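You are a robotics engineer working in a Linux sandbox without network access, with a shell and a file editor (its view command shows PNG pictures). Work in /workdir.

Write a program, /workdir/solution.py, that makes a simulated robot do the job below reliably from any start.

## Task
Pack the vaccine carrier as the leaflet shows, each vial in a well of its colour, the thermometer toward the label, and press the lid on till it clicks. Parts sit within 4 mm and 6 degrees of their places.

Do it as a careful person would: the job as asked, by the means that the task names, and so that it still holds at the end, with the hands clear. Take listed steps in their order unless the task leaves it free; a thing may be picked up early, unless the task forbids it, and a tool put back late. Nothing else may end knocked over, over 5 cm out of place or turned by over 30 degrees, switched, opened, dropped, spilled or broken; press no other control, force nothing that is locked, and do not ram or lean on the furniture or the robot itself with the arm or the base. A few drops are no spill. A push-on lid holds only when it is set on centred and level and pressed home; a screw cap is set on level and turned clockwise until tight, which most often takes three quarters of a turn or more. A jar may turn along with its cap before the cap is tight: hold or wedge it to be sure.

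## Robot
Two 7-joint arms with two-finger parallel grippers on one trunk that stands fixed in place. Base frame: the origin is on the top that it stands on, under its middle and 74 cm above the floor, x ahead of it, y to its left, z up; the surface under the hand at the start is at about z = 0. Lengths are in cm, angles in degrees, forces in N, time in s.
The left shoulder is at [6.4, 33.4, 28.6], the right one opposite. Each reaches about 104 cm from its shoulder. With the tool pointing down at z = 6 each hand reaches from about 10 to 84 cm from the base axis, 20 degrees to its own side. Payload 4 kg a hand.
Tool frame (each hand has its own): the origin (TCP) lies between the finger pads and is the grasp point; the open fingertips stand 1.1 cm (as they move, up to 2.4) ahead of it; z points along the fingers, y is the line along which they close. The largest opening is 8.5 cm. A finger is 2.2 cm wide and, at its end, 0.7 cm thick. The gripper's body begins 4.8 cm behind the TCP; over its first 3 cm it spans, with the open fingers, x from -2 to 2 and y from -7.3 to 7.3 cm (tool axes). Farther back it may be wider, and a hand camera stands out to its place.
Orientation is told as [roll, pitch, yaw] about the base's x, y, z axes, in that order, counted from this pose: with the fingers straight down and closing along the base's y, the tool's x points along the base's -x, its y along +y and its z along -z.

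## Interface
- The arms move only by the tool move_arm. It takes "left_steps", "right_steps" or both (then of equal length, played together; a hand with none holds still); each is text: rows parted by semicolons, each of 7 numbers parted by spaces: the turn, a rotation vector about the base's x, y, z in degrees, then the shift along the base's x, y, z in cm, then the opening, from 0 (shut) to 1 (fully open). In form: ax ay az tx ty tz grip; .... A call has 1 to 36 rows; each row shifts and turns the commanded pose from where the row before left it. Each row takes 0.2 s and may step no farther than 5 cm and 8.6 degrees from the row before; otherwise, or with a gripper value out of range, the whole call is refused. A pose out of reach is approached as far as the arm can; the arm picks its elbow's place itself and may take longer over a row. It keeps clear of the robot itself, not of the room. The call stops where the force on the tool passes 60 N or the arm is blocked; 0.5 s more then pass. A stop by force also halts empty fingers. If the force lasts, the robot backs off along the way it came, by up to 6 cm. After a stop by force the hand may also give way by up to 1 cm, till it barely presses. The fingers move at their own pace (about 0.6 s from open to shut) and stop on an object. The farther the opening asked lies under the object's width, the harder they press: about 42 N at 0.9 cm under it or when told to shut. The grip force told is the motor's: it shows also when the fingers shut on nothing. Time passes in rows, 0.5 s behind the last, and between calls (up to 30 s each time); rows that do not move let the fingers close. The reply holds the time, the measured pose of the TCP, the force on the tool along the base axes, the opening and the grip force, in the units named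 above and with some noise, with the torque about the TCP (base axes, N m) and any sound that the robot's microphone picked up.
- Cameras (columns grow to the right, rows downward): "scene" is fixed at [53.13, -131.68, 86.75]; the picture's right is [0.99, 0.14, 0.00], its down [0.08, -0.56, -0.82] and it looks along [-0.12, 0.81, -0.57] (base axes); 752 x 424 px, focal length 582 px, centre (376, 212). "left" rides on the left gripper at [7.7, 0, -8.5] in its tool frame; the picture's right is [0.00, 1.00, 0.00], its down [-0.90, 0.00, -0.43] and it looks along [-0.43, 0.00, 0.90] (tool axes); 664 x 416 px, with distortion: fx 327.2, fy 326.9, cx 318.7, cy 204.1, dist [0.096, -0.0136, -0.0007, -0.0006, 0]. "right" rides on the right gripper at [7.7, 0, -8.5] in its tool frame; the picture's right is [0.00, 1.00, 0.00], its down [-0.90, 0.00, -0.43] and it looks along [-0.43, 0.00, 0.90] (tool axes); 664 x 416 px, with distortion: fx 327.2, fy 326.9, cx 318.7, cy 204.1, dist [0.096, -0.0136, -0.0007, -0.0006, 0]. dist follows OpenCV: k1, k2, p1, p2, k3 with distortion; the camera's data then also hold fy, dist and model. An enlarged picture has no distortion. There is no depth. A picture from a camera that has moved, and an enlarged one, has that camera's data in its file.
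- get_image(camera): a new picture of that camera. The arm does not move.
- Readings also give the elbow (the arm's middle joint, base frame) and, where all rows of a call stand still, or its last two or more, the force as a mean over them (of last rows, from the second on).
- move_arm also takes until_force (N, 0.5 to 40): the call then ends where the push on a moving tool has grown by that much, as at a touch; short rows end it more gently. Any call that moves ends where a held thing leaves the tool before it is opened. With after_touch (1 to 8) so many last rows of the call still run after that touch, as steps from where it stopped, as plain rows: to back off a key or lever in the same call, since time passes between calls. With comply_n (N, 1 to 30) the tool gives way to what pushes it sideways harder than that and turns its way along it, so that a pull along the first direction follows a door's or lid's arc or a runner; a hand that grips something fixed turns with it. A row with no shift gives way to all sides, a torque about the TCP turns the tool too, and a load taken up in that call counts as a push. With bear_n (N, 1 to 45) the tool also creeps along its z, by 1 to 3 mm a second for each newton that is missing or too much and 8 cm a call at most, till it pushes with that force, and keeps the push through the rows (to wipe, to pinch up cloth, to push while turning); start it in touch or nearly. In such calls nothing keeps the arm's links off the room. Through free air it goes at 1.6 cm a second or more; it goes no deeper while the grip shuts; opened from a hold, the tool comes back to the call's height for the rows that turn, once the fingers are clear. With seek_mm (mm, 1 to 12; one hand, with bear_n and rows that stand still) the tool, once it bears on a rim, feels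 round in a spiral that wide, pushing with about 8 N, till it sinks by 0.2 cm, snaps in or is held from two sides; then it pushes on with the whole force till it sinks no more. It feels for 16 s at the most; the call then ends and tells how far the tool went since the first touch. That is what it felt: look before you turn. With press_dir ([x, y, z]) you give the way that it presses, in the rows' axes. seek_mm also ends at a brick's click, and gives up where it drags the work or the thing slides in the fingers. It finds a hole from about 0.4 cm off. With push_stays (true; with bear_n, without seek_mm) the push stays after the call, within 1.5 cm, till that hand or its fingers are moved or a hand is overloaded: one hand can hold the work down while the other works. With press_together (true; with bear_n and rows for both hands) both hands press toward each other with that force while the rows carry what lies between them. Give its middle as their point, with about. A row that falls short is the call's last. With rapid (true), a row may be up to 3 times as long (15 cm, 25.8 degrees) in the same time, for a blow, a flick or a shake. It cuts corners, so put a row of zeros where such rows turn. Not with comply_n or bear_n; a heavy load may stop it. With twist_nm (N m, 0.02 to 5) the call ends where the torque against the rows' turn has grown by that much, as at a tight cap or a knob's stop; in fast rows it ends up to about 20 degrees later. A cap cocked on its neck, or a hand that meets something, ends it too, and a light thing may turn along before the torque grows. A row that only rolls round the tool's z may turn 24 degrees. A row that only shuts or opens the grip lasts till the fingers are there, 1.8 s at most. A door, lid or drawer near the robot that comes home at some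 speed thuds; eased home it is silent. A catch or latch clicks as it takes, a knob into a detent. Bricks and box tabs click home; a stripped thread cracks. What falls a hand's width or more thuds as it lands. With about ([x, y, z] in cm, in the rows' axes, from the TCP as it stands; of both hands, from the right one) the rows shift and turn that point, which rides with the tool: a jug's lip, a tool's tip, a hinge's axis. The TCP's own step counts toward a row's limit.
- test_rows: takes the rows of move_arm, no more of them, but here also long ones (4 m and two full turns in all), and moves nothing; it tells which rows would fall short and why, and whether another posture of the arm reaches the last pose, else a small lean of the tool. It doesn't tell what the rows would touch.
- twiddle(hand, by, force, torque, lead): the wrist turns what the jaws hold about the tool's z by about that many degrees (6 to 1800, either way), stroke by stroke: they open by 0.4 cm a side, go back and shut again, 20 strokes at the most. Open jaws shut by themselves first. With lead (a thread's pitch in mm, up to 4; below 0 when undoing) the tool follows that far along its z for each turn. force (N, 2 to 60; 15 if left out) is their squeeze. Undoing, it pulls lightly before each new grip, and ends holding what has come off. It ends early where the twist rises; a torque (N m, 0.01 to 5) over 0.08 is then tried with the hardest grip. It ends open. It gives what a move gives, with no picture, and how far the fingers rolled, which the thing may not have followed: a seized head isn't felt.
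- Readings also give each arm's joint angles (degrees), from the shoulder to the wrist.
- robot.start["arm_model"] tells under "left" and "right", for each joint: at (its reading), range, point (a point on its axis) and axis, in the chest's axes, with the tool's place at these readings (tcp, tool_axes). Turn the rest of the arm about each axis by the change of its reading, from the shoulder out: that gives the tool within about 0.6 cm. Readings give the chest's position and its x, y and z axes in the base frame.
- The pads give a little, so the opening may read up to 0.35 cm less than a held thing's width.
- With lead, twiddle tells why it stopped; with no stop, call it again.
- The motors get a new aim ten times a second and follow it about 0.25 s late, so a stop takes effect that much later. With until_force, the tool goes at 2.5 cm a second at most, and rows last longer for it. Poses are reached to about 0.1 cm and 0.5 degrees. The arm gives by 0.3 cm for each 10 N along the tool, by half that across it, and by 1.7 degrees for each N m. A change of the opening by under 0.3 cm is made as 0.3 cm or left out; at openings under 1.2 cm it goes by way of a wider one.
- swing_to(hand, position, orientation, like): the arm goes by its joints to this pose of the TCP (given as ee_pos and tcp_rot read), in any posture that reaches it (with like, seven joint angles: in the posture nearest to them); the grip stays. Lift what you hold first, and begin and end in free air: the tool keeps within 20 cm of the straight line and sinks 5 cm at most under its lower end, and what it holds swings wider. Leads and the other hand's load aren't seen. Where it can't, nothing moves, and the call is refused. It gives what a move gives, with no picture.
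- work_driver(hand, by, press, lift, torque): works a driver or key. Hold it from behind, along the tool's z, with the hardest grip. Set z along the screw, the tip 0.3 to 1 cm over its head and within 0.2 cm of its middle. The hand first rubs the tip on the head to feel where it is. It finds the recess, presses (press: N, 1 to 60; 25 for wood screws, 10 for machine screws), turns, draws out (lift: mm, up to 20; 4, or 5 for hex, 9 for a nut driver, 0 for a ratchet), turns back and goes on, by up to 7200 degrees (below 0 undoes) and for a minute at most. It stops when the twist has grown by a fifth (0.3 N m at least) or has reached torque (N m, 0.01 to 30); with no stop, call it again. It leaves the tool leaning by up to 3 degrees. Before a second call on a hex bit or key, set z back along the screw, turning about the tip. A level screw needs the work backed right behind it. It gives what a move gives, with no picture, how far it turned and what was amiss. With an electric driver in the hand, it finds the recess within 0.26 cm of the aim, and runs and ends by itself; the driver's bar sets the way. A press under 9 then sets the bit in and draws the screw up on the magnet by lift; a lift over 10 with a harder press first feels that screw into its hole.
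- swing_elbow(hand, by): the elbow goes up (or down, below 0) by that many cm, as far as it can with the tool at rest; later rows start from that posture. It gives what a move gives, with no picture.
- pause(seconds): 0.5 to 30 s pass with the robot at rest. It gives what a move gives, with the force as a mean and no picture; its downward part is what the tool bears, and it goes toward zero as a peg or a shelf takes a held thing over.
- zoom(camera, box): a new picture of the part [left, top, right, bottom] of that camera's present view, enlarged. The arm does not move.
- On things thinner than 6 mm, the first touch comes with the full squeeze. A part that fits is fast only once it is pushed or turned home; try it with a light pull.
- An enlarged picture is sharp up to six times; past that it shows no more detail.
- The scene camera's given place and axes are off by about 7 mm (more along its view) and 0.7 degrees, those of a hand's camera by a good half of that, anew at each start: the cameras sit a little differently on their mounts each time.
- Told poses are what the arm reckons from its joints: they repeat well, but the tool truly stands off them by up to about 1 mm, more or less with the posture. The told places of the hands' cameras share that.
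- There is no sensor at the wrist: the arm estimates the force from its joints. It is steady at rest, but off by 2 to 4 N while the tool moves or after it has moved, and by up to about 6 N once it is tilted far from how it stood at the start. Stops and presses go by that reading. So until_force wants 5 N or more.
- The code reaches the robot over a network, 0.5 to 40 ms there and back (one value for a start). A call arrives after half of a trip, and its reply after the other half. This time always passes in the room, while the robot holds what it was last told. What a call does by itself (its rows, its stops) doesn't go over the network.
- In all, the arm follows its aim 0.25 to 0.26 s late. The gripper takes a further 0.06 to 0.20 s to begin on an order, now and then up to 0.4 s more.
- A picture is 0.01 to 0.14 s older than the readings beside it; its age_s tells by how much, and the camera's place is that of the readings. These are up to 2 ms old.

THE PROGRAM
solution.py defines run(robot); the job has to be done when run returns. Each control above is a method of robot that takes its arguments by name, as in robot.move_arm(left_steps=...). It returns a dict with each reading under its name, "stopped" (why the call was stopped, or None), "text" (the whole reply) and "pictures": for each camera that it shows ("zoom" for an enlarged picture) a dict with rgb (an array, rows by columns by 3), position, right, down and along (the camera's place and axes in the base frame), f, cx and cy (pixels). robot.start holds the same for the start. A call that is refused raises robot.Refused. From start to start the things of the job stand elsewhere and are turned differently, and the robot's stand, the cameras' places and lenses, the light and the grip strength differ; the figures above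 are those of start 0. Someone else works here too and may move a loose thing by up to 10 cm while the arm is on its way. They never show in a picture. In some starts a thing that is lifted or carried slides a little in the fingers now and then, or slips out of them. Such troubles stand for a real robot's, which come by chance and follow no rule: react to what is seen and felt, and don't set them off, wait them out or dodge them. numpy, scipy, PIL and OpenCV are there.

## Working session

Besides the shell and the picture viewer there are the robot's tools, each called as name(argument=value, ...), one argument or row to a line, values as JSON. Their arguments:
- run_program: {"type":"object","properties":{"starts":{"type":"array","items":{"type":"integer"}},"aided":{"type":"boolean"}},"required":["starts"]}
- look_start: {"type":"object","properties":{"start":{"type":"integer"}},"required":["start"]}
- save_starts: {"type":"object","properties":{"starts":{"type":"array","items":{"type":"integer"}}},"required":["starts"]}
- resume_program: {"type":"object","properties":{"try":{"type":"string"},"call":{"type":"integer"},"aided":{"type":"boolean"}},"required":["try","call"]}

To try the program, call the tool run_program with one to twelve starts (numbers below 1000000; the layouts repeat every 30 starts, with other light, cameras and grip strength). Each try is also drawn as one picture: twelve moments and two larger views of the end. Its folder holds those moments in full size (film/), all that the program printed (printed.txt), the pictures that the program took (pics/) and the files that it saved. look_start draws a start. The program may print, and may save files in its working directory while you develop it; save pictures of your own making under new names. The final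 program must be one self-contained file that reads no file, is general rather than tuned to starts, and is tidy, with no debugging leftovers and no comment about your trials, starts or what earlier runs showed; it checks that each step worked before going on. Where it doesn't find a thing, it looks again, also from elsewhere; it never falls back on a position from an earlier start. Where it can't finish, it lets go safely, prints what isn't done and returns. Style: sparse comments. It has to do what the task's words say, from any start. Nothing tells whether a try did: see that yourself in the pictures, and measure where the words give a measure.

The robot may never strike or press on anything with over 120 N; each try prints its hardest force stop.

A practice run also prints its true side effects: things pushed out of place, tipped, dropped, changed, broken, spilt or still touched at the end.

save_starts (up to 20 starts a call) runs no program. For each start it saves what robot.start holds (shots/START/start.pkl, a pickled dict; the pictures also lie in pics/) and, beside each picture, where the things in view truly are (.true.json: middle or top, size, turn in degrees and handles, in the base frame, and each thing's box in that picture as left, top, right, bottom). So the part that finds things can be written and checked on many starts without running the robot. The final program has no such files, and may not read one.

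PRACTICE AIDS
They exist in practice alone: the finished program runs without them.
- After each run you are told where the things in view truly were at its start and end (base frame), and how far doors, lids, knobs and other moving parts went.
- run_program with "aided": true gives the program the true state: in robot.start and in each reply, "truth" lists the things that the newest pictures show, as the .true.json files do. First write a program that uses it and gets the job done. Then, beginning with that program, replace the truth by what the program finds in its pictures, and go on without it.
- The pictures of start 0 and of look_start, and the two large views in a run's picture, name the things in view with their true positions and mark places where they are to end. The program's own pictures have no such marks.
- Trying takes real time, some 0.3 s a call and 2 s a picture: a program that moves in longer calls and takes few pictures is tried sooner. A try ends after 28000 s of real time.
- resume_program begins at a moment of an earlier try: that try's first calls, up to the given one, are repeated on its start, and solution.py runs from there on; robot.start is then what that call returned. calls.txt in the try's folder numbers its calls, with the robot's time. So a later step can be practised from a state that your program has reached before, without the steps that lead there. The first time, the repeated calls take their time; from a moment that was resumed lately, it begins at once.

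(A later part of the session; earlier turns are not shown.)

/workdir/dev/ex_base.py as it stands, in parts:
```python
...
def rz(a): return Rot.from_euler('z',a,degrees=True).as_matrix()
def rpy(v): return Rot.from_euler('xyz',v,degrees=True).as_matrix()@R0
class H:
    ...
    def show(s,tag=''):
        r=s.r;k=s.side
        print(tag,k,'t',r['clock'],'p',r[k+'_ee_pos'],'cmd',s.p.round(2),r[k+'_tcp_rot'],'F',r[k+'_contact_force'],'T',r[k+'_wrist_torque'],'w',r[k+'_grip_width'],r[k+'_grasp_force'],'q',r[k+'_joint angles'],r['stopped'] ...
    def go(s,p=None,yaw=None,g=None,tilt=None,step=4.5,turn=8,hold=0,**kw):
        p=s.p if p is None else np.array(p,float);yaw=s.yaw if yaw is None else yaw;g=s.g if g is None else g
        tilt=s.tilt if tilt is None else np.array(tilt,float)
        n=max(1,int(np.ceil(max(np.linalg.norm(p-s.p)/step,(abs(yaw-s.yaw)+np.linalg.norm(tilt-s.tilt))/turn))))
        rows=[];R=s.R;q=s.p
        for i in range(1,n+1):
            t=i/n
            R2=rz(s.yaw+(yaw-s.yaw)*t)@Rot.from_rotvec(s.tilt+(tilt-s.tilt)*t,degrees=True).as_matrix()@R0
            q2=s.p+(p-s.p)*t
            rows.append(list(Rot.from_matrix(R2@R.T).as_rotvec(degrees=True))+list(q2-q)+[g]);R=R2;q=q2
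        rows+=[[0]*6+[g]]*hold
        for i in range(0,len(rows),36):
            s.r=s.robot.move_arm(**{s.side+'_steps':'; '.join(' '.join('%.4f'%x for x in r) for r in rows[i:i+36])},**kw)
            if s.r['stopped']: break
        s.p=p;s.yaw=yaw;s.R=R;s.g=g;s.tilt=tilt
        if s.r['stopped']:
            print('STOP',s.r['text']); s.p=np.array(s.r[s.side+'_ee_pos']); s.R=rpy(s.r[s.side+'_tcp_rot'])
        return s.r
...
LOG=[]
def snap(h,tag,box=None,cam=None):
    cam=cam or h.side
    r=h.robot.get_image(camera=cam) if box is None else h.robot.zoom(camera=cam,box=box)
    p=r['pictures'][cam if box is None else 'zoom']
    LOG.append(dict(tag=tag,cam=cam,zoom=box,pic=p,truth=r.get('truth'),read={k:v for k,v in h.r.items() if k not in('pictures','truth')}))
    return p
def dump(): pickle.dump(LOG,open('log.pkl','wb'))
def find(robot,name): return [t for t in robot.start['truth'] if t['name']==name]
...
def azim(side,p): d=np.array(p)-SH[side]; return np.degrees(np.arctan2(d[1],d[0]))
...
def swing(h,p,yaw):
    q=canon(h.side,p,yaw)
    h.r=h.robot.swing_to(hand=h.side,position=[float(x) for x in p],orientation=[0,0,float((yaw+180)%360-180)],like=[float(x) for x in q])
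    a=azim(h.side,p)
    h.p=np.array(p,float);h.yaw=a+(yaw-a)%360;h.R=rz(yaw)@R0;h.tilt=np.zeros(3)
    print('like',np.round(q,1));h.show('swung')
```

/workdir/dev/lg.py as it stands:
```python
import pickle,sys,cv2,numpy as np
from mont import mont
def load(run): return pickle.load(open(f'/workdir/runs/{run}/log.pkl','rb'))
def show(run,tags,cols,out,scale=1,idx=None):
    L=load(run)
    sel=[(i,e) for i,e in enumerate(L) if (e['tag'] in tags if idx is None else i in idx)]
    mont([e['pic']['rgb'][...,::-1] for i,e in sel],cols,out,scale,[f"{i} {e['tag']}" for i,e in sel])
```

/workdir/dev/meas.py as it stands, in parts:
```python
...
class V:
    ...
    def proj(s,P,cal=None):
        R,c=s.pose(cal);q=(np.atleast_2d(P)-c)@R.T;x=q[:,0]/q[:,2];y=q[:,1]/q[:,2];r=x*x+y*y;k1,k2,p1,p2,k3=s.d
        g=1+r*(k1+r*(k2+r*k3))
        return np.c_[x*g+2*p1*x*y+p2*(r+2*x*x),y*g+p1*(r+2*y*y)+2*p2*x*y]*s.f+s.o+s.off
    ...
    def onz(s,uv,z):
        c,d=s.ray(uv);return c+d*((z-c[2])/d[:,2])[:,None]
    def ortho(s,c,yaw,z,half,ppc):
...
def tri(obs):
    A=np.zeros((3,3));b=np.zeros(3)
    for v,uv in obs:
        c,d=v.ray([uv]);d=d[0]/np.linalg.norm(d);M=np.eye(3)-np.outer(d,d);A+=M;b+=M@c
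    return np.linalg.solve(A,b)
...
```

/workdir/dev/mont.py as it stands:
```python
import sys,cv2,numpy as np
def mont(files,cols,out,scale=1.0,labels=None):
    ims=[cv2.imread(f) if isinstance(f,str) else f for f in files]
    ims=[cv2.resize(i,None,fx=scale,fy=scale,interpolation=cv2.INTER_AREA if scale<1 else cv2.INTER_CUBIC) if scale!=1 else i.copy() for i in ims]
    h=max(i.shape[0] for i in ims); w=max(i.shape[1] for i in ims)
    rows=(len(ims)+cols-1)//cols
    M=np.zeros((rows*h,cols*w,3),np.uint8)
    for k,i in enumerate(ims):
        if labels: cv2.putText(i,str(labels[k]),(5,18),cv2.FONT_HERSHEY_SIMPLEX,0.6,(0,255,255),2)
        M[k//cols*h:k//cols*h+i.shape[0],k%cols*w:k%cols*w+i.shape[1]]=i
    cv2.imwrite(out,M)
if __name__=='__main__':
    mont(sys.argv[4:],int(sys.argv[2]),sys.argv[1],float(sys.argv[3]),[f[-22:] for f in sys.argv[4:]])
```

View /workdir/dev/m1.png

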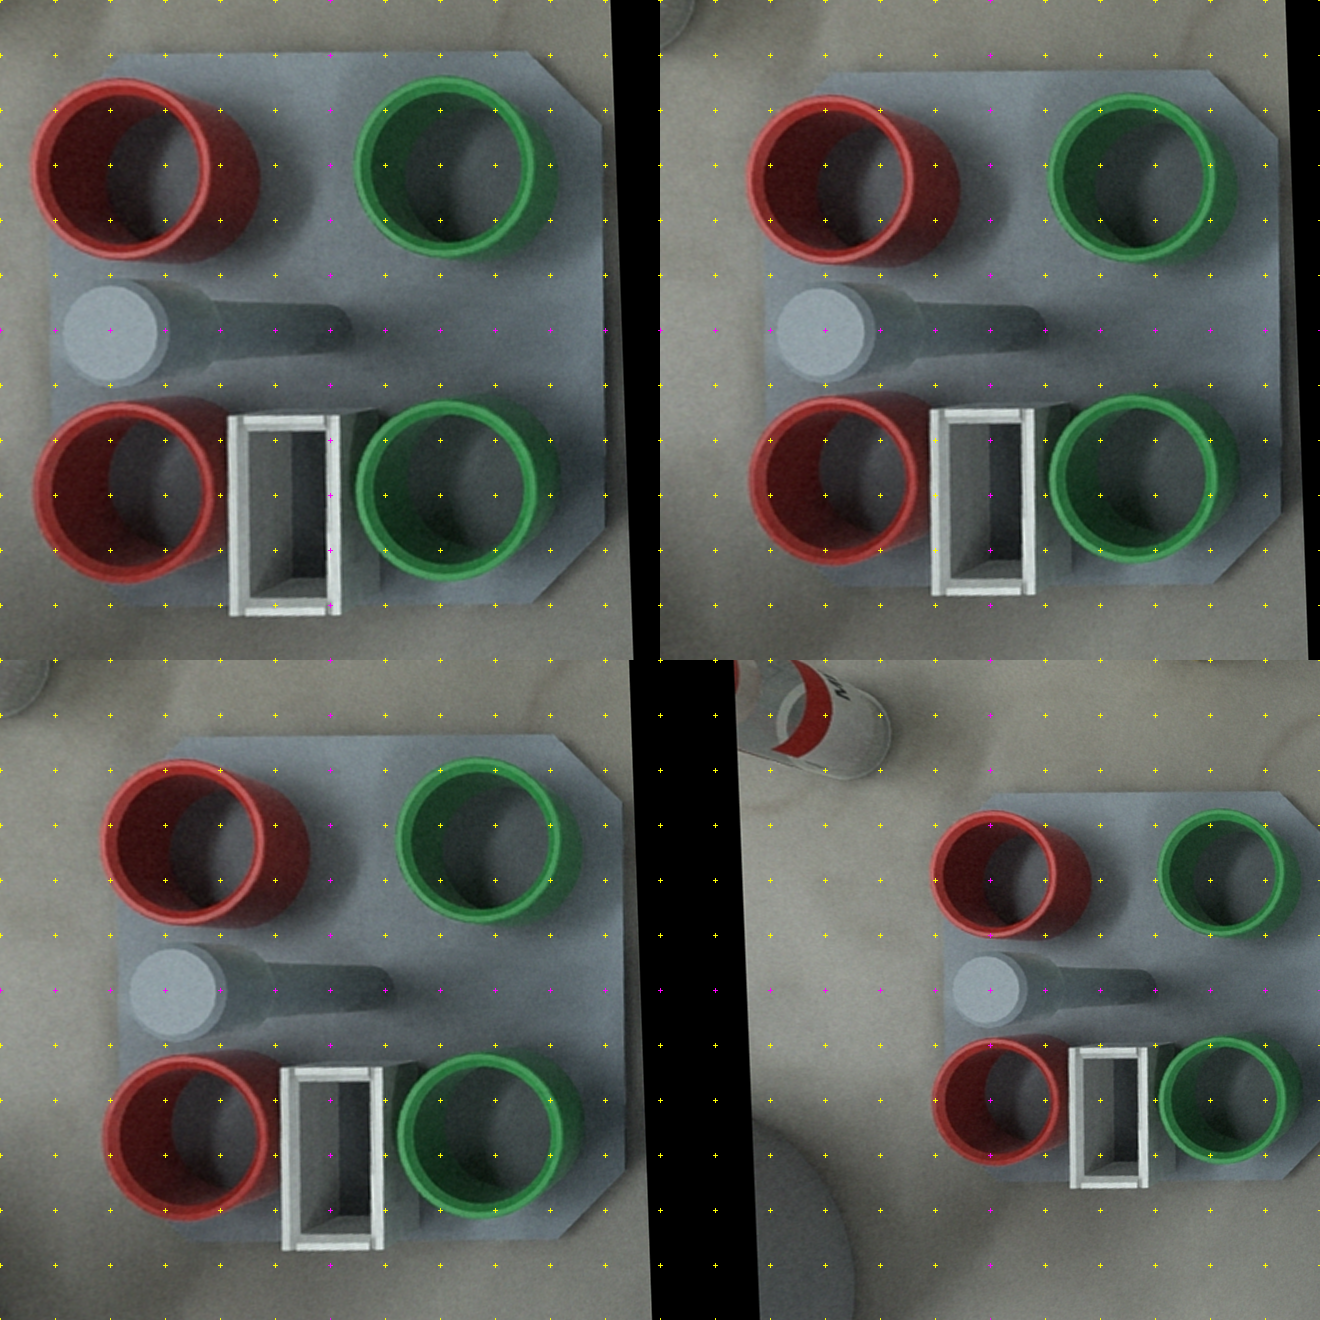

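```bash
cd /workdir/dev; cat > ex2.py <<'E'
def tip(w): y=3.7-(8.53-w)/2; return 1.1+np.sqrt(5.75**2-y*y)-4.4
OFF=np.array([-0.08,0.15,0])
def run(robot):
    L=H(robot,'left');R=H(robot,'right')
    swing(L,[30,22,45],60)
    swing(R,[42,-30,36],270)
    C=np.array([31.5,-11,0])+OFF;CY=-45
    def fix(p,yaw,sym):
        a=azim('right',p);c=[a+(yaw+k*sym-a)%360 for k in range(360//sym)]
        return min(c,key=lambda y:abs(y-a-180))
    def settle():
        for i in range(2):
            e=R.p-np.array(R.r['right_ee_pos']);w=Rot.from_matrix(R.R@rpy(R.r['right_tcp_rot']).T).as_rotvec(degrees=True)
            print('  err',e.round(2),w.round(2))
            if np.linalg.norm(e)<0.04 and np.linalg.norm(w)<.2: break
            R.r=robot.move_arm(right_steps=' '.join('%.4f'%x for x in list(w)+list(e)+[R.g]))
    def tr(name):
        t=LOG[-1]['truth'];print('  truth',[(x['centre'],x['yaw'],x['tilt'],x['foot_top_z']) for x in t if x['name']==name])
    def job(name,p,top,yaw,w,depth,q,qtop,qyaw,entry,op=1.6,rel=0.8):
        print('==',name)
        p=np.array(list(p)+[0])+OFF;z=top-depth+tip(w)
        R.go([R.p[0],R.p[1],26]);R.go([p[0],p[1],26],yaw,g=(w+op)/8.5);R.go([p[0],p[1],z+5]);settle();snap(R,'pre '+name);tr(name)
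        R.go([p[0],p[1],z],until_force=8);R.show('down')
        R.go(g=0,hold=2);R.show('grip');snap(R,'grip '+name)
        R.go([p[0],p[1],26],step=2);R.show('up');snap(R,'held '+name);tr(name)
        q=C+rz(CY)@np.array(list(q)+[0]);z=qtop-depth+tip(w)
        R.go([q[0],q[1],26],qyaw,step=3);R.go([q[0],q[1],z+entry],step=2);settle();snap(R,'over '+name);tr(name)
        R.go([q[0],q[1],z-1.0],until_force=6,step=0.4);R.show('in');print('  short by',R.p[2]-z)
        snap(R,'in '+name);tr(name)
        R.go(g=(w+rel)/8.5,hold=2);R.show('open');R.go([q[0],q[1],R.p[2]+8],step=2);snap(R,'after '+name);tr(name)
    for t,(q,qy) in zip(find(robot,'ice pack'),[((0,6.9),0),((0,-6.9),0),((6.9,0),90),((-6.9,0),90)]):
        job('ice pack',t['centre'][:2],t['foot_top_z'][1],fix(t['centre'],t['yaw'],180),2.8,1.5,q,11.6,fix(C,CY+qy,180),8.2)
    t=find(robot,'vial insert')[0]
    job('vial insert',t['centre'][:2],7.2,t['yaw']+180,1.6,1.6,(0,0),9.3,CY+180,10.2)
    for t,q in zip(find(robot,'vaccine vial')+find(robot,'diluent vial'),[(-2.7,2.7),(-2.7,-2.7),(2.7,2.7),(2.7,-2.7)]):
        job(t['name'],t['centre'][:2],5,180,2.0,1.0,q,7.5,180 if q[0]*q[1]<0 else 270,2.3,rel=0.6)
    t=find(robot,'thermometer')[0]
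    job('thermometer',t['centre'][:2],6.8,fix(t['centre'],t['yaw'],180),1.2,1.4,(0,-3.1),9.3,fix(C,CY+90,180),2.8,rel=0.6)
    t=find(robot,'foam pad')[0]
    job('foam pad',t['centre'][:2],3.4,fix(t['centre'],t['yaw'],90),1.8,1.4,(0,0),12.7,fix(C,CY,90),3)
    t=find(robot,'carrier lid')[0]
    job('carrier lid',t['centre'][:2],9.2,fix(t['centre'],t['yaw'],180),1.5,2.0,(0,0),17.9,fix(C,CY,180),4)
    R.go(g=0,hold=2)
    R.go(R.p-[0,0,8],until_force=8,step=.5);R.show('touch');print(R.r['text'])
    R.go(R.p-[0,0,2],until_force=38,step=.1);R.show('press');print(R.r['text'])
    R.go(R.p+[0,0,10]);snap(R,'end');tr('carrier lid')
    dump()
E
cat ex_base.py ex2.py | sed "s/print('STOP',s.r\['text'\])/print('  STOP',[l for l in s.r['text'].split(chr(10)) if not l.startswith(('left_','right_','chest','clock'))])/" > ../solution.py
```

```text
(no output)
```

run_program(
  starts=[3],
  aided=true,
)

```text
start 3: the program crashed; ended at 170 s after 132 calls; force stops 0; side effects: none; picture: runs/007_start3/film.png
truly, at the start (base frame, cm): ice pack middle [67.8, -39.0, 4.8], turned -148.0 degrees; ice pack middle [53.1, -41.0, 4.8], turned -54.0 degrees; ice pack middle [57.8, -25.3, 5.2], turned 52.0 degrees; ice pack middle [62.5, -29.0, 5.2], turned 52.0 degrees; vial insert middle [14.5, 2.6, 3.6], turned -22.0 degrees; vaccine vial middle [9.8, 11.6, 2.5], turned 162.0 degrees; vaccine vial middle [4.2, 22.2, 2.5], turned -133.0 degrees; diluent vial middle [32.7, 23.7, 2.5], turned -35.0 degrees; diluent vial middle [25.5, 20.4, 2.5], turned 32.0 degrees; thermometer middle [19.7, 11.2, 3.4], turned 41.0 degrees; foam pad middle [23.8, -33.3, 1.7], turned 45.0 degrees; carrier lid middle [44.1, 13.3, 4.6], turned -53.0 degrees; ice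 pack rack middle [55.4, -23.4, 1.3], turned -38.0 degrees; vaccine carrier middle [31.5, -11.0, 4.9], turned -45.0 degrees; leaflet middle [71.5, -11.8, 13.3], turned -50.0 degrees
truly, at the end (base frame, cm): ice pack middle [36.2, -6.1, 6.8], turned 135.0 degrees; ice pack middle [26.6, -15.8, 6.8], turned -45.0 degrees; ice pack middle [36.3, -15.9, 6.8], turned 45.0 degrees; ice pack middle [26.6, -6.2, 6.8], turned 45.0 degrees; vial insert middle [31.6, -11.0, 5.6], turned -45.0 degrees; vaccine vial middle [31.6, -7.2, 4.9], turned 165.0 degrees; vaccine vial middle [4.2, 22.2, 2.5], turned -133.0 degrees; diluent vial middle [32.7, 23.7, 2.5], turned -35.0 degrees; diluent vial middle [25.5, 20.4, 2.5], turned 32.0 degrees; thermometer middle [19.7, 11.2, 3.4], turned 41.0 degrees; foam pad middle [23.8, -33.3, 1.7], turned 45.0 degrees; carrier lid middle [44.1, 13.3, 4.6], turned -53.0 degrees
24.8]), ([4.2, 22.2, 2.5], -133.0, 0, [0.0, 5.0])]
  err [ 0.08  0.02 -0.03] [ 0.2 -0.2  0.1]
  err [-0.04  0.03 -0.01] [ 0.2 -0.2  0.1]
  truth [([31.5, -7.2, 7.3], 163.0, 1, [4.8, 9.8]), ([4.2, 22.2, 2.5], -133.0, 0, [0.0, 5.0])]
  STOP ["right joints allow a turn about the tool's z of: [200.0, -290.0]", "stopped in row 6 (right hand): the force on the tool changed by as much as was asked; the commanded pose now lies on the row's line, as far along as the tool got"]
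in right t 161.8 p [31.46, -7.12, 9.54] cmd [31.46 -7.12  9.54] [-0.3, -0.1, -179.6] F [-0.4, -0.9, 0.3] T [0.07, -0.03, 0.25] w 2.12 34.8 q [45.0, 26.0, -0.1, 119.6, -0.5, 34.3, -44.2] stopped in row 6 (right hand): the force on the tool changed by as much as was asked; the commanded pose now lies on the row's line, as far along as the tool got
  short by 0.6064779585319453
  truth [([31.6, -7.1, 5.7], 163.0, 1, [3.1, 8.2]), ([4.2, 22.2, 2.5], -133.0, 0, [0.0, 5.0])]
open right t 163.0 p [31.45, -7.31, 9.56] cmd [31.46 -7.12  9.54] [-0.1, 0.3, 179.6] F [1.1, -4.2, -0.4] T [-0.2, -0.12, 0.06] w 2.52 0.1 q [45.6, 25.8, 0.5, 119.9, -0.2, 34.1, -45.4] None
  truth [([31.6, -7.2, 4.9], 165.0, 0, [2.4, 7.4]), ([4.2, 22.2, 2.5], -133.0, 0, [0.0, 5.0])]
== vaccine vial
  err [ -1.62   1.75 -14.38] [-0.2  0.4  0.3]
Traceback (most recent call last):
  File "solution.py", line 94, in run
    job(t['name'],t['centre'][:2],5,180,2.0,1.0,q,7.5,180 if q[0]*q[1]<0 else 270,2.3,rel=0.6)
    ~~~^^^^^^^^^^^^^^^^^^^^^^^^^^^^^^^^^^^^^^^^^^^^^^^^^^^^^^^^^^^^^^^^^^^^^^^^^^^^^^^^^^^^^^^
  File "solution.py", line 80, in job
    R.go([R.p[0],R.p[1],26]);R.go([p[0],p[1],26],yaw,g=(w+op)/8.5);R.go([p[0],p[1],z+5]);settle();snap(R,'pre '+name);tr(name)
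                                                                                         ~~~~~~^^
  File "solution.py", line 74, in settle
    R.r=robot.move_arm(right_steps=' '.join('%.4f'%x for x in list(w)+list(e)+[R.g]))
        ~~~~~~~~~~~~~~^^^^^^^^^^^^^^^^^^^^^^^^^^^^^^^^^^^^^^^^^^^^^^^^^^^^^^^^^^^^^^^
Refused: row 1 steps farther than a row can; nothing moved
```

```bash
cd /workdir/dev; cut -c1-175 ../runs/007_start3/printed.txt | sed -n '5,32p;70,105p' | sed 's/ q \[.*//'; ls ../runs/007_start3/pics/*right.png | tr '\n' ' ' | sed 's#../runs/007_start3/pics/##g'; F=($(ls ../runs/007_start3/pics/*right.png)); python3 mont.py m1.png 3 0.8 ${F[@]:1:6} ${F[@]:19:18}
```

```text
== ice pack
  err [0.07 0.03 0.06] [-0.12 -0.19 -0.1 ]
  err [-0.06 -0.03 -0.06] [-0.08 -0.05 -0.  ]
  truth [([67.8, -39.0, 4.8], -148.0, 0, [0.0, 9.5]), ([53.1, -41.0, 4.8], -54.0, 0, [0.0, 9.5]), ([57.8, -25.3, 5.2], 52.0, 0, [0.4, 9.9]), ([62.5, -29.0, 5.2], 52.0, 0, [0.4
down right t 16.2 p [67.67, -38.88, 10.32] cmd [ 67.72 -38.85  10.39] [0.2, 0.3, -147.9] F [-0.4, 0.6, -2.6] T [-0.25, -0.11, 0.25] w 4.47 0.0
grip right t 17.7 p [67.69, -38.92, 10.44] cmd [ 67.72 -38.85  10.39] [0.2, 0.3, -148.0] F [0.9, -0.6, -1.7] T [-0.14, 0.03, 0.24] w 2.8 35.0
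up right t 19.9 p [67.64, -38.87, 25.97] cmd [ 67.72 -38.85  26.  ] [0.1, 0.3, -148.0] F [0.4, 1.2, -5.3] T [-0.12, 0.01, 0.1] w 2.8 34.7
  truth [([67.7, -38.9, 20.3], -148.0, 1, [15.5, 25.1]), ([53.1, -41.0, 4.8], -54.0, 0, [0.0, 9.5]), ([57.8, -25.3, 5.2], 52.0, 0, [0.4, 9.9]), ([62.5, -29.0, 5.2], 52.0, 0, [
  err [-0.02  0.08 -0.02] [ 0.21 -0.21 -0.2 ]
  err [-0.    0.07  0.08] [ 0.21 -0.21  0.3 ]
  truth [([36.3, -6.0, 15.0], 135.0, 1, [10.3, 19.8]), ([53.1, -41.0, 4.8], -54.0, 0, [0.0, 9.5]), ([57.8, -25.3, 5.2], 52.0, 0, [0.4, 9.9]), ([62.5, -29.0, 5.2], 52.0, 0, [0.
  STOP ["right joints allow a turn about the tool's z of: [150.0, -330.0]", "stopped in row 23 (right hand): the force on the tool changed by as much as was asked; the command
in right t 31.4 p [36.26, -5.98, 12.46] cmd [36.26 -5.98 12.46] [-0.2, 0.3, 134.9] F [-0.4, -1.5, -1.9] T [-0.2, -0.15, 0.35] w 2.8 35.1
  short by -0.029048690246900932
  truth [([36.3, -6.0, 6.8], 135.0, 1, [2.0, 11.6]), ([53.1, -41.0, 4.8], -54.0, 0, [0.0, 9.5]), ([57.8, -25.3, 5.2], 52.0, 0, [0.4, 9.9]), ([62.5, -29.0, 5.2], 52.0, 0, [0.4,
open right t 32.5 p [36.3, -5.94, 12.45] cmd [36.26 -5.98 12.46] [0.0, -0.1, 134.9] F [0.4, 0.5, -1.9] T [-0.29, 0.03, 0.13] w 3.65 0.0
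  truth [([36.2, -6.1, 6.8], 135.0, 0, [2.0, 11.5]), ([53.1, -41.0, 4.8], -54.0, 0, [0.0, 9.5]), ([57.8, -25.3, 5.2], 52.0, 0, [0.4, 9.9]), ([62.5, -29.0, 5.2], 52.0, 0, [0.4,
== ice pack
  err [-0.05 -0.04  0.02] [-0.52 -0.13 -0.3 ]
  err [0.01 0.03 0.01] [0.13 0.34 0.2 ]
  truth [([36.2, -6.1, 6.8], 135.0, 0, [2.0, 11.5]), ([53.1, -41.0, 4.8], -54.0, 0, [0.0, 9.5]), ([57.8, -25.3, 5.2], 52.0, 0, [0.4, 9.9]), ([62.5, -29.0, 5.2], 52.0, 0, [0.4,
down right t 44.0 p [53.04, -40.9, 10.38] cmd [ 53.02 -40.85  10.39] [0.2, -0.1, 126.3] F [-1.7, 0.6, -1.2] T [-0.23, -0.2, 0.24] w 4.45 0.1
grip right t 45.5 p [53.04, -40.89, 10.39] cmd [ 53.02 -40.85  10.39] [0.2, -0.1, 126.2] F [-1.7, 0.2, -1.0] T [-0.17, -0.22, 0.23] w 2.8 34.9
up right t 47.7 p [53.04, -40.83, 26.04] cmd [ 53.02 -40.85  26.  ] [0.2, -0.1, 126.2] F [-1.7, 0.8, -4.6] T [-0.22, -0.22, 0.03] w 2.8 34.6
  truth [([36.2, -6.1, 6.8], 135.0, 0, [2.0, 11.5]), ([53.1, -40.9, 20.4], -54.0, 0, [15.6, 25.2]), ([57.8, -25.3, 5.2], 52.0, 0, [0.4, 9.9]), ([62.5, -29.0, 5.2], 52.0, 0, [0
  err [0.   0.1  0.03] [ 0.21 -0.49 -0.1 ]
  err [-0.02 -0.02  0.04] [-0.07  0.07 -0.1 ]
  truth [([36.2, -6.1, 6.8], 135.0, 0, [2.0, 11.5]), ([26.7, -15.8, 15.0], -45.0, 1, [10.3, 19.8]), ([57.8, -25.3, 5.2], 52.0, 0, [0.4, 9.9]), ([62.5, -29.0, 5.2], 52.0, 0, [0
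  truth [([36.2, -6.1, 6.8], 135.0, 0, [2.0, 11.5]), ([26.6, -15.8, 6.8], -45.0, 0, [2.0, 11.5]), ([36.3, -15.9, 6.8], 45.0, 0, [2.0, 11.5]), ([26.6, -6.2, 6.8], 45.0, 1, [2.0
open right t 111.8 p [26.51, -5.93, 12.41] cmd [26.6  -6.08 12.41] [0.0, -0.2, -135.0] F [-1.2, -0.2, 0.3] T [0.04, -0.3, 0.17] w 3.65 0.0
  truth [([36.2, -6.1, 6.8], 135.0, 0, [2.0, 11.5]), ([26.6, -15.8, 6.8], -45.0, 0, [2.0, 11.5]), ([36.3, -15.9, 6.8], 45.0, 0, [2.0, 11.5]), ([26.6, -6.3, 6.8], 45.0, 0, [2.0
== vial insert
  err [ 0.12 -0.08  0.08] [ 0.33 -0.24 -0.3 ]
  err [ 0.01 -0.05 -0.07] [-0.26 -0.11  0.2 ]
  truth [([14.5, 2.6, 3.6], -22.0, 0, [0.0, 7.2])]
down right t 121.8 p [14.44, 2.62, 8.0] cmd [14.42  2.75  8.05] [-0.2, 0.3, 157.8] F [-0.1, 0.2, -1.2] T [-0.18, -0.07, 0.34] w 3.25 0.0
grip right t 123.1 p [14.46, 2.72, 8.02] cmd [14.42  2.75  8.05] [-0.2, 0.3, 157.8] F [0.7, 0.6, -0.2] T [-0.25, -0.03, 0.28] w 1.4 34.7
up right t 125.5 p [14.42, 2.68, 26.08] cmd [14.42  2.75 26.  ] [-0.2, 0.3, 157.8] F [-0.8, -0.7, -2.1] T [-0.09, -0.2, 0.23] w 1.4 35.1
  truth [([14.5, 2.6, 21.6], -22.0, 0, [18.0, 25.3])]
  err [-0.02  0.09  0.01] [-0.07  0.21  0.1 ]
  err [ 0.06 -0.04 -0.03] [-0.07  0.21  0.1 ]
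  truth [([31.5, -10.9, 15.9], -44.0, 1, [12.2, 19.6])]
  STOP ["right joints allow a turn about the tool's z of: [160.0, -330.0]", "stopped in row 28 (right hand): the force on the tool changed by as much as was asked; the command
in right t 136.5 p [31.5, -10.82, 10.03] cmd [ 31.5  -10.82  10.03] [0.4, 0.0, 135.4] F [-1.6, 0.4, 0.4] T [-0.06, -0.4, 0.3] w 1.4 34.5
  short by -0.1151958191170479
  truth [([31.5, -10.9, 5.6], -44.0, 0, [2.0, 9.2])]
open right t 137.6 p [31.51, -10.83, 10.03] cmd [ 31.5  -10.82  10.03] [-0.1, -0.2, 135.0] F [-0.6, 0.3, -0.9] T [-0.06, -0.16, 0.19] w 2.35 0.2
  truth [([31.5, -10.9, 5.6], -44.0, 0, [2.0, 9.2])]
== vaccine vial
  err [-0.01 -0.01 -0.05] [ 0.1 -0.2  0.1]
  err [0.03 0.02 0.  ] [-0.3  0.4  0.1]
  truth [([9.8, 11.6, 2.5], 162.0, 0, [0.0, 5.0]), ([4.2, 22.2, 2.5], -133.0, 0, [0.0, 5.0])]
down right t 148.9 p [9.7, 11.67, 6.42] cmd [ 9.72 11.75  6.43] [0.2, -0.2, 179.9] F [-1.6, 1.0, -1.4] T [-0.17, -0.39, 0.33] w 3.55 0.0
grip right t 150.4 p [9.71, 11.74, 6.44] cmd [ 9.72 11.75  6.43] [0.2, -0.2, 179.9] F [-1.5, -0.2, -1.5] T [-0.1, -0.43, 0.19] w 2.12 35.2
up right t 153.2 p [9.68, 11.72, 26.12] cmd [ 9.72 11.75 26.  ] [0.2, -0.2, 179.9] F [-0.6, -0.1, -2.6] T [-0.07, -0.09, -0.03] w 2.12 34.9
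  truth [([9.8, 11.7, 22.2], 162.0, 2, [19.7, 24.8]), ([4.2, 22.2, 2.5], -133.0, 0, [0.0, 5.0])]
  err [ 0.08  0.02 -0.03] [ 0.2 -0.2  0.1]
  err [-0.04  0.03 -0.01] [ 0.2 -0.2  0.1]
  truth [([31.5, -7.2, 7.3], 163.0, 1, [4.8, 9.8]), ([4.2, 22.2, 2.5], -133.0, 0, [0.0, 5.0])]
  STOP ["right joints allow a turn about the tool's z of: [200.0, -290.0]", "stopped in row 6 (right hand): the force on the tool changed by as much as was asked; the commande
in right t 161.8 p [31.46, -7.12, 9.54] cmd [31.46 -7.12  9.54] [-0.3, -0.1, -179.6] F [-0.4, -0.9, 0.3] T [0.07, -0.03, 0.25] w 2.12 34.8
  short by 0.6064779585319453
  truth [([31.6, -7.1, 5.7], 163.0, 1, [3.1, 8.2]), ([4.2, 22.2, 2.5], -133.0, 0, [0.0, 5.0])]
open right t 163.0 p [31.45, -7.31, 9.56] cmd [31.46 -7.12  9.54] [-0.1, 0.3, 179.6] F [1.1, -4.2, -0.4] T [-0.2, -0.12, 0.06] w 2.52 0.1
000_right.png 010_right.png 013_right.png 016_right.png 022_right.png 025_right.png 028_right.png 035_right.png 039_right.png 041_right.png 047_right.png 050_right.png 053_right.png 060_right.png 064_right.png 066_right.png 072_right.png 075_right.png 078_right.png 085_right.png 089_right.png 091_right.png 097_right.png 100_right.png 103_right.png 110_right.png 114_right.png 116_right.png 122_right.png 125_right.png 128_right.png 135_right.png 138_right.png 141_right.png 146_right.png 149_right.png 152_right.png 
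```

View /workdir/dev/m1.png

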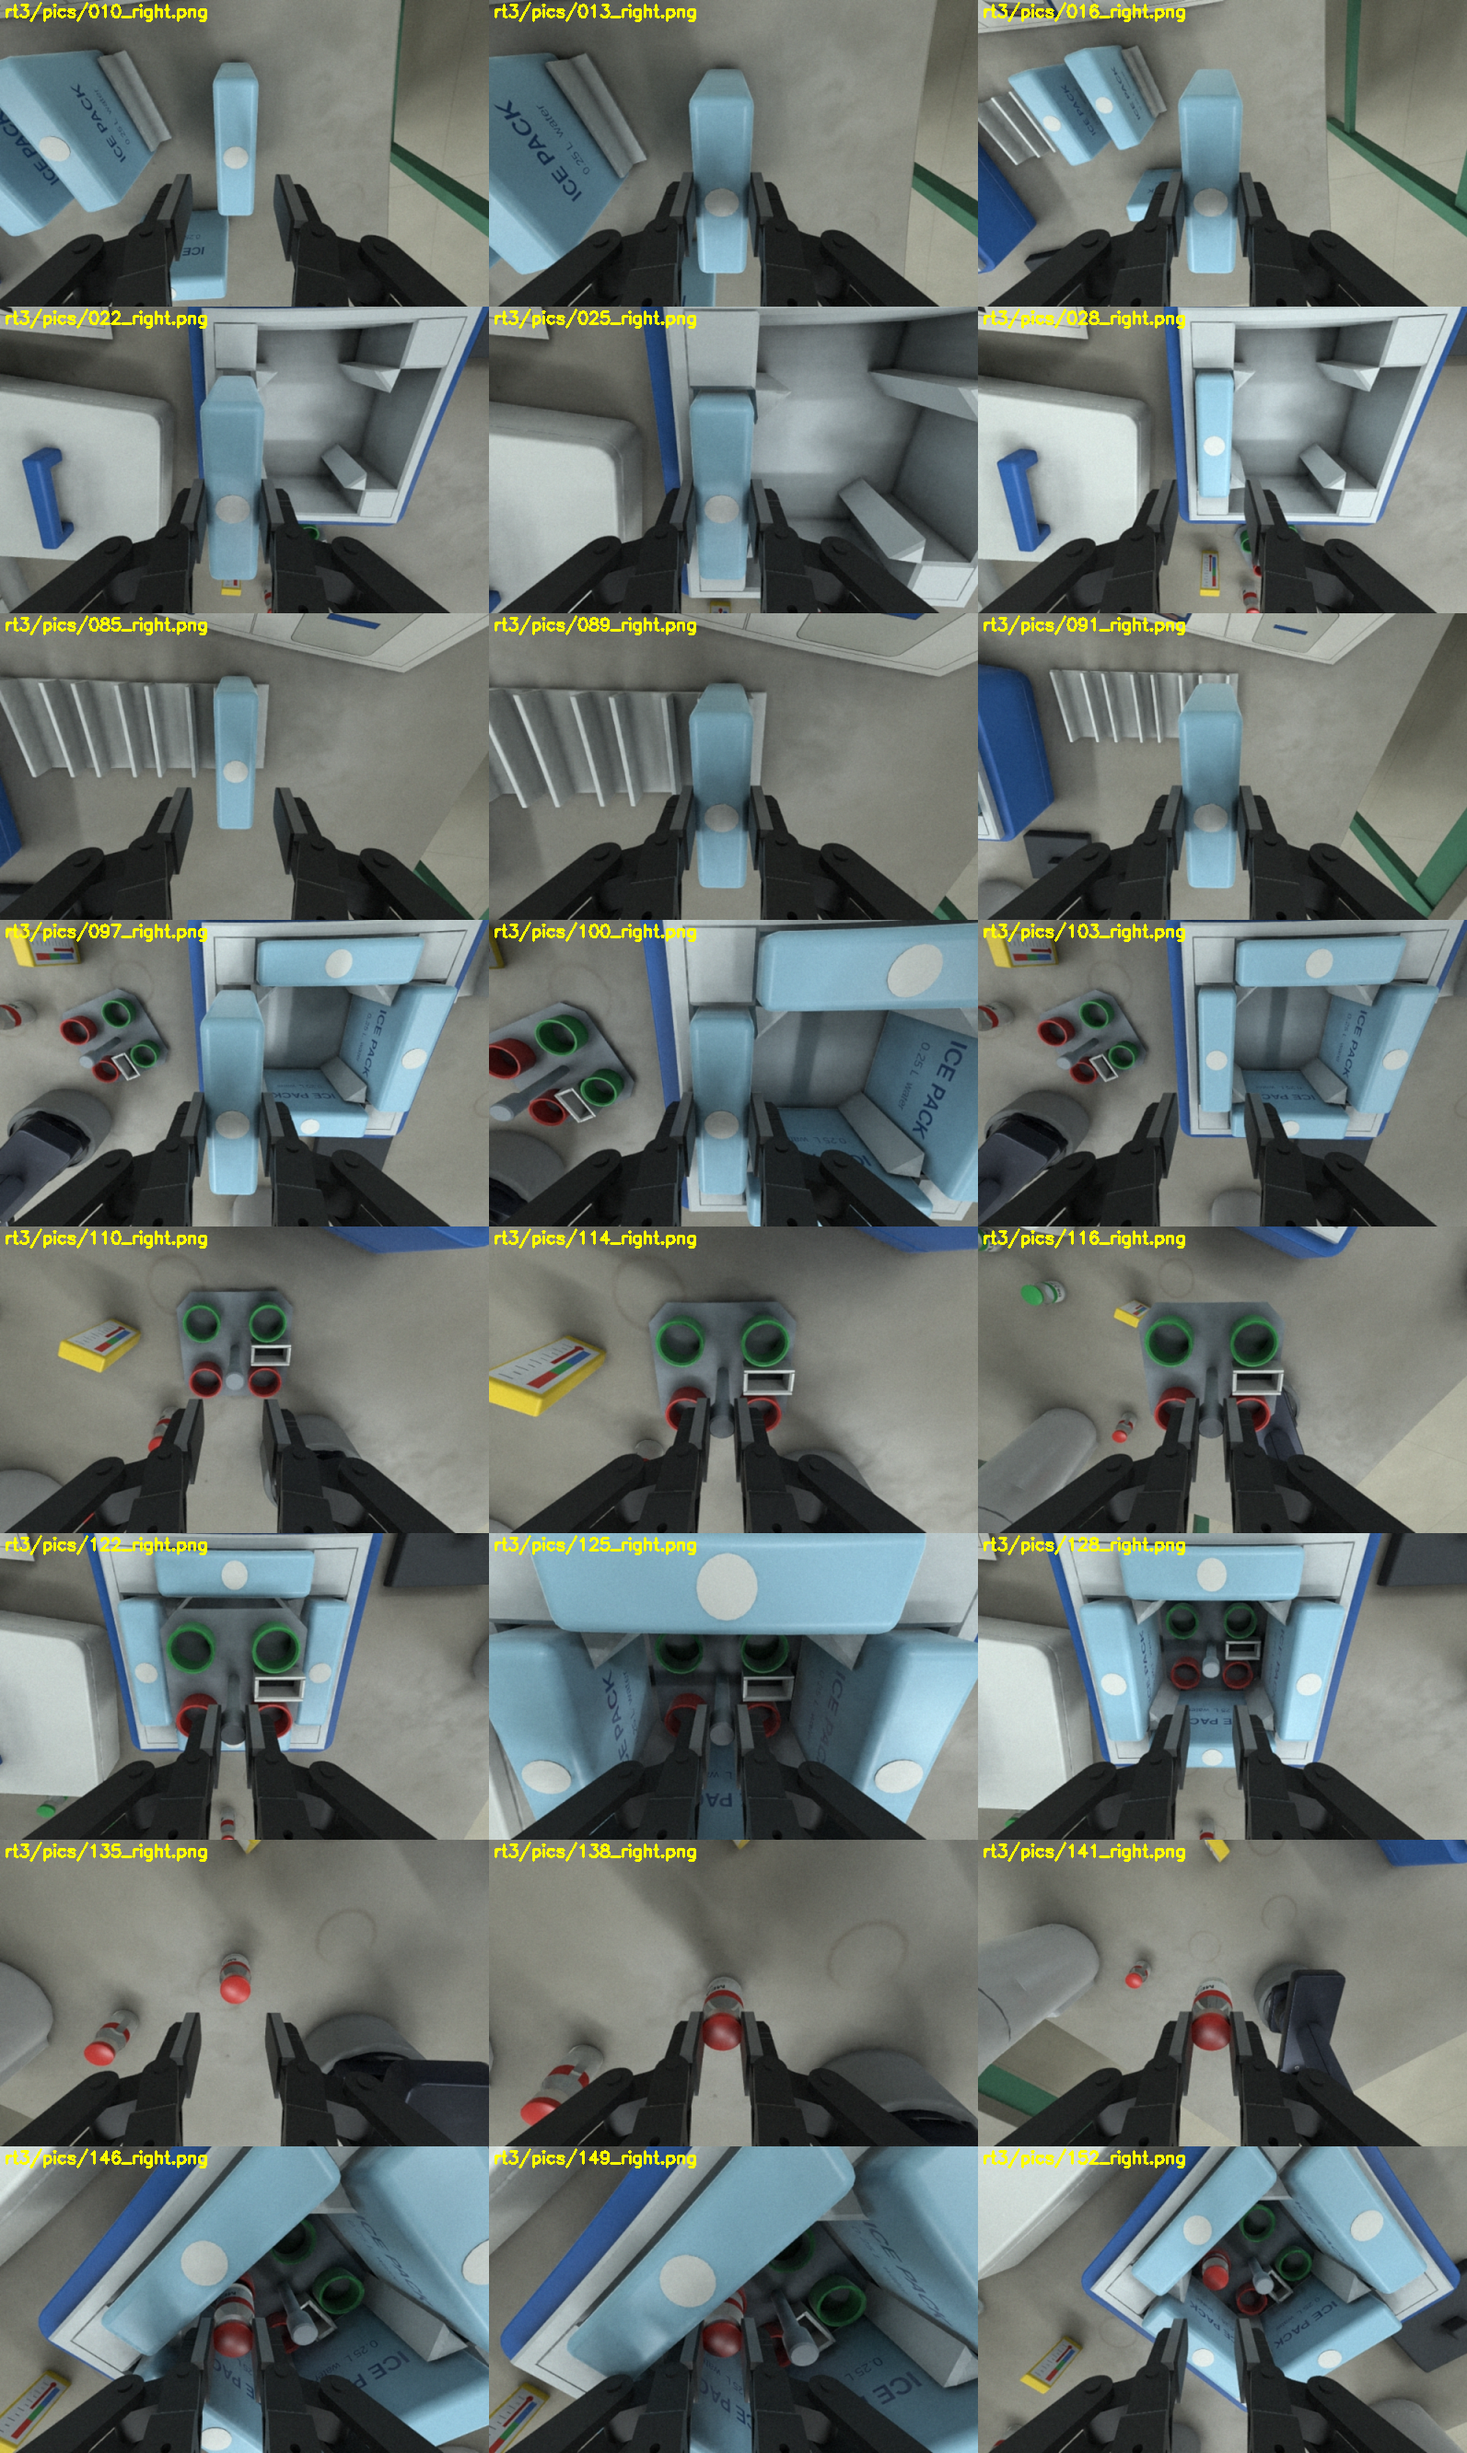

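```bash
cd /workdir/dev; cat > m_room.py <<'E'
from meas import *
import pickle,json
np.set_printoptions(suppress=True,precision=2,linewidth=150)
def sc(s):
    d=pickle.load(open(f'../shots/{s}/start.pkl','rb'));return V(d['pictures']['scene'])
def truth(s,n): 
    for c in('scene','right','left'):
        for t in json.load(open(f'../shots/{s}/pics/000_{c}.true.json'))['things']:
            if t['name']==n: return t
def loc(s,uv,z,n='leaflet'):
    t=truth(s,n);return (sc(s).onz([uv],z)[0]-[*t['centre'][:2],0])@rz(t['yaw'])
print('leaflet 3',loc(3,(446,66),26.5),loc(3,(681,134),26.5),loc(3,(398,214),0),loc(3,(601,311),0),loc(3,(643,259),0))
print('leaflet 5',loc(5,(1317-752,101),26.5),loc(5,(1503-752,215),26.5),loc(5,(1234-752,246),0),loc(5,(1358-752,380),0),loc(5,(1460-752,352),0))
print('leaflet 29',loc(29,(1233-752,937-848),26.5),loc(29,(1396-752,1037-848),26.5),loc(29,(1301-752,1161-848),0),loc(29,(1360-752,1120-848),0))
for s in range(30):
    t=truth(s,'leaflet') or truth(s+30,'leaflet') if s<10 else truth(s,'leaflet');c=truth(s,'vaccine carrier')
    if t: print(s,((np.array(t['centre'])-c['centre'])@rz(c['yaw']))[:2],t['yaw']-c['yaw'],end=' | ')
ims=[]
for s in(9,18,21,27,20,29):
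    v=sc(s);im=v.rgb[...,::-1].copy()
    def line(P,col): cv2.polylines(im,[(v.proj(np.array(P,float))*4).astype(np.int32)],False,col,1,cv2.LINE_AA,2)
    a=np.linspace(0,6.29,30)
    for z in(0,4): line(np.c_[4.7*np.cos(a),4.7*np.sin(a),0*a+z],(0,255,0))
    for z in(9,11.5): line([[5.5,2.2,z],[5.5,-2.2,z],[-11,-2.2,z],[-11,2.2,z],[5.5,2.2,z]],(0,0,255))
    line([[0,0,11],[-26,0,62]],(255,0,255))
    u=v.proj([-3,0,14])[0].astype(int);im=np.pad(im,((100,100),(100,100),(0,0)))
    ims.append(cv2.resize(im[u[1]+20:u[1]+180,u[0]+20:u[0]+180],None,fx=2.2,fy=2.2,interpolation=cv2.INTER_CUBIC))
mont(ims,3,'m1.png')
E
python3 m_room.py
```

```text
leaflet 3 [-20.95   3.87  26.5 ] [20.95  4.68 26.5 ] [-20.87  -9.82   0.  ] [20.7  -9.67  0.  ] [21.43  7.57  0.  ]
leaflet 5 [-20.21   4.73  26.5 ] [20.35  6.14 26.5 ] [-14.75 -12.02   0.  ] [20.74 -9.07  0.  ] [20.8   9.74  0.  ]
leaflet 29 [-22.1    4.56  26.5 ] [19.15  4.49 26.5 ] [19.08 -8.71  0.  ] [18.56 10.13  0.  ]
0 [29.98 29.13] -8.0 | 2 [30.76 28.21] -4.0 | 3 [28.85 27.72] -5.0 | 5 [30.19 29.34] -6.0 | 6 [28.   28.71] -4.0 | 7 [30.19 29.34] -6.0 | 8 [31.04 29.2 ] -7.0 | 9 [31.11 28.57] -6.0 | 10 [30.9 29.2] -5.0 | 11 [36.49 28.43] -8.0 | 12 [36.56 27.37] -2.0 | 13 [30.19 29.34] -6.0 | 14 [29.98 28.71] -7.0 | 15 [28.92 28.35] -9.0 | 16 [30.19 29.34] -6.0 | 17 [27.22 29.49] -7.0 | 18 [30.2 29.4] -6.0 | 19 [31.96 29.7 ] -7.0 | 20 [30.19 29.34] -6.0 | 21 [30.5 29.1] -6.0 | 22 [30.19 29.34] -6.0 | 23 [30.19 29.34] -6.0 | 24 [30.97 27.58] -5.0 | 25 [28.92 29.06] -5.0 | 27 [31.5 29.2] -7.0 | 29 [30.19 29.34] -6.0 | 
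```

View /workdir/dev/m1.png

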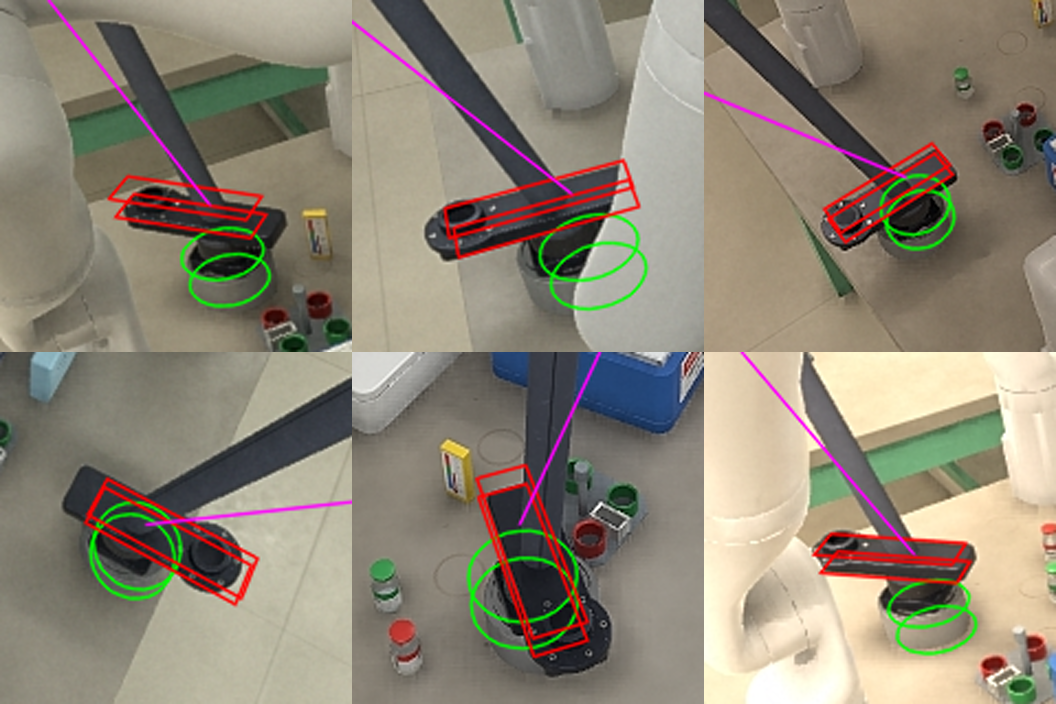

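```bash
cd /workdir/dev; cat > m_room2.py <<'E'
from meas import *
import pickle,json
np.set_printoptions(suppress=True,precision=1,linewidth=150)
def sc(s):
    d=pickle.load(open(f'../shots/{s}/start.pkl','rb'));return V(d['pictures']['scene'])
for name,o in dict(ring=[(20,(372,72)),(23,(381,133)),(27,(738,153)),(21,(120,123))],head=[(23,(381,52)),(21,(120,72))],foot=[(20,(355,350)),(23,(371,320)),(27,(432,315)),(21,(250,250)),(18,(172,200)),(9,(237,112))]).items():
    obs=[(sc(s),uv) for s,uv in o];X=tri(obs);print(name,X,[v.proj(X)[0]-uv for v,uv in obs])
L=load('006_start3');vs=[V(e['pic']) for e in L];cal=np.load('cal3.npy')
for v in vs: v.cal=cal
ims=[vs[22].ortho((44.02,13.45),-53,z,12,22) for z in(6.6,9.2)]+[vs[21].ortho((23.72,-33.15),45,z,6,44) for z in(1.6,)]
ims+=[vs[23].ortho((44.02,13.45),-53,z,12,22) for z in(6.6,9.2)]+[vs[21].ortho((23.72,-33.15),45,z,6,44) for z in(3.4,)]
mont(ims,3,'m1.png')
E
python3 m_room2.py
```

```text
ring [-16.4  -0.3  72.1] [array([ -0.6, -11.4]), array([5. , 7.4]), array([ 3.9, 10.6]), array([ 2.4, -4. ])]
head [-12.7  -0.5  83.8] [array([4.4, 6.6]), array([-0.7, -6.5])]
foot [-1.  -0.2  9.4] [array([-9.4, -8.7]), array([3.3, 3.3]), array([7.1, 2.8]), array([-2. , -6.5]), array([7.7, 3.1]), array([-5.7,  4.8])]
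```

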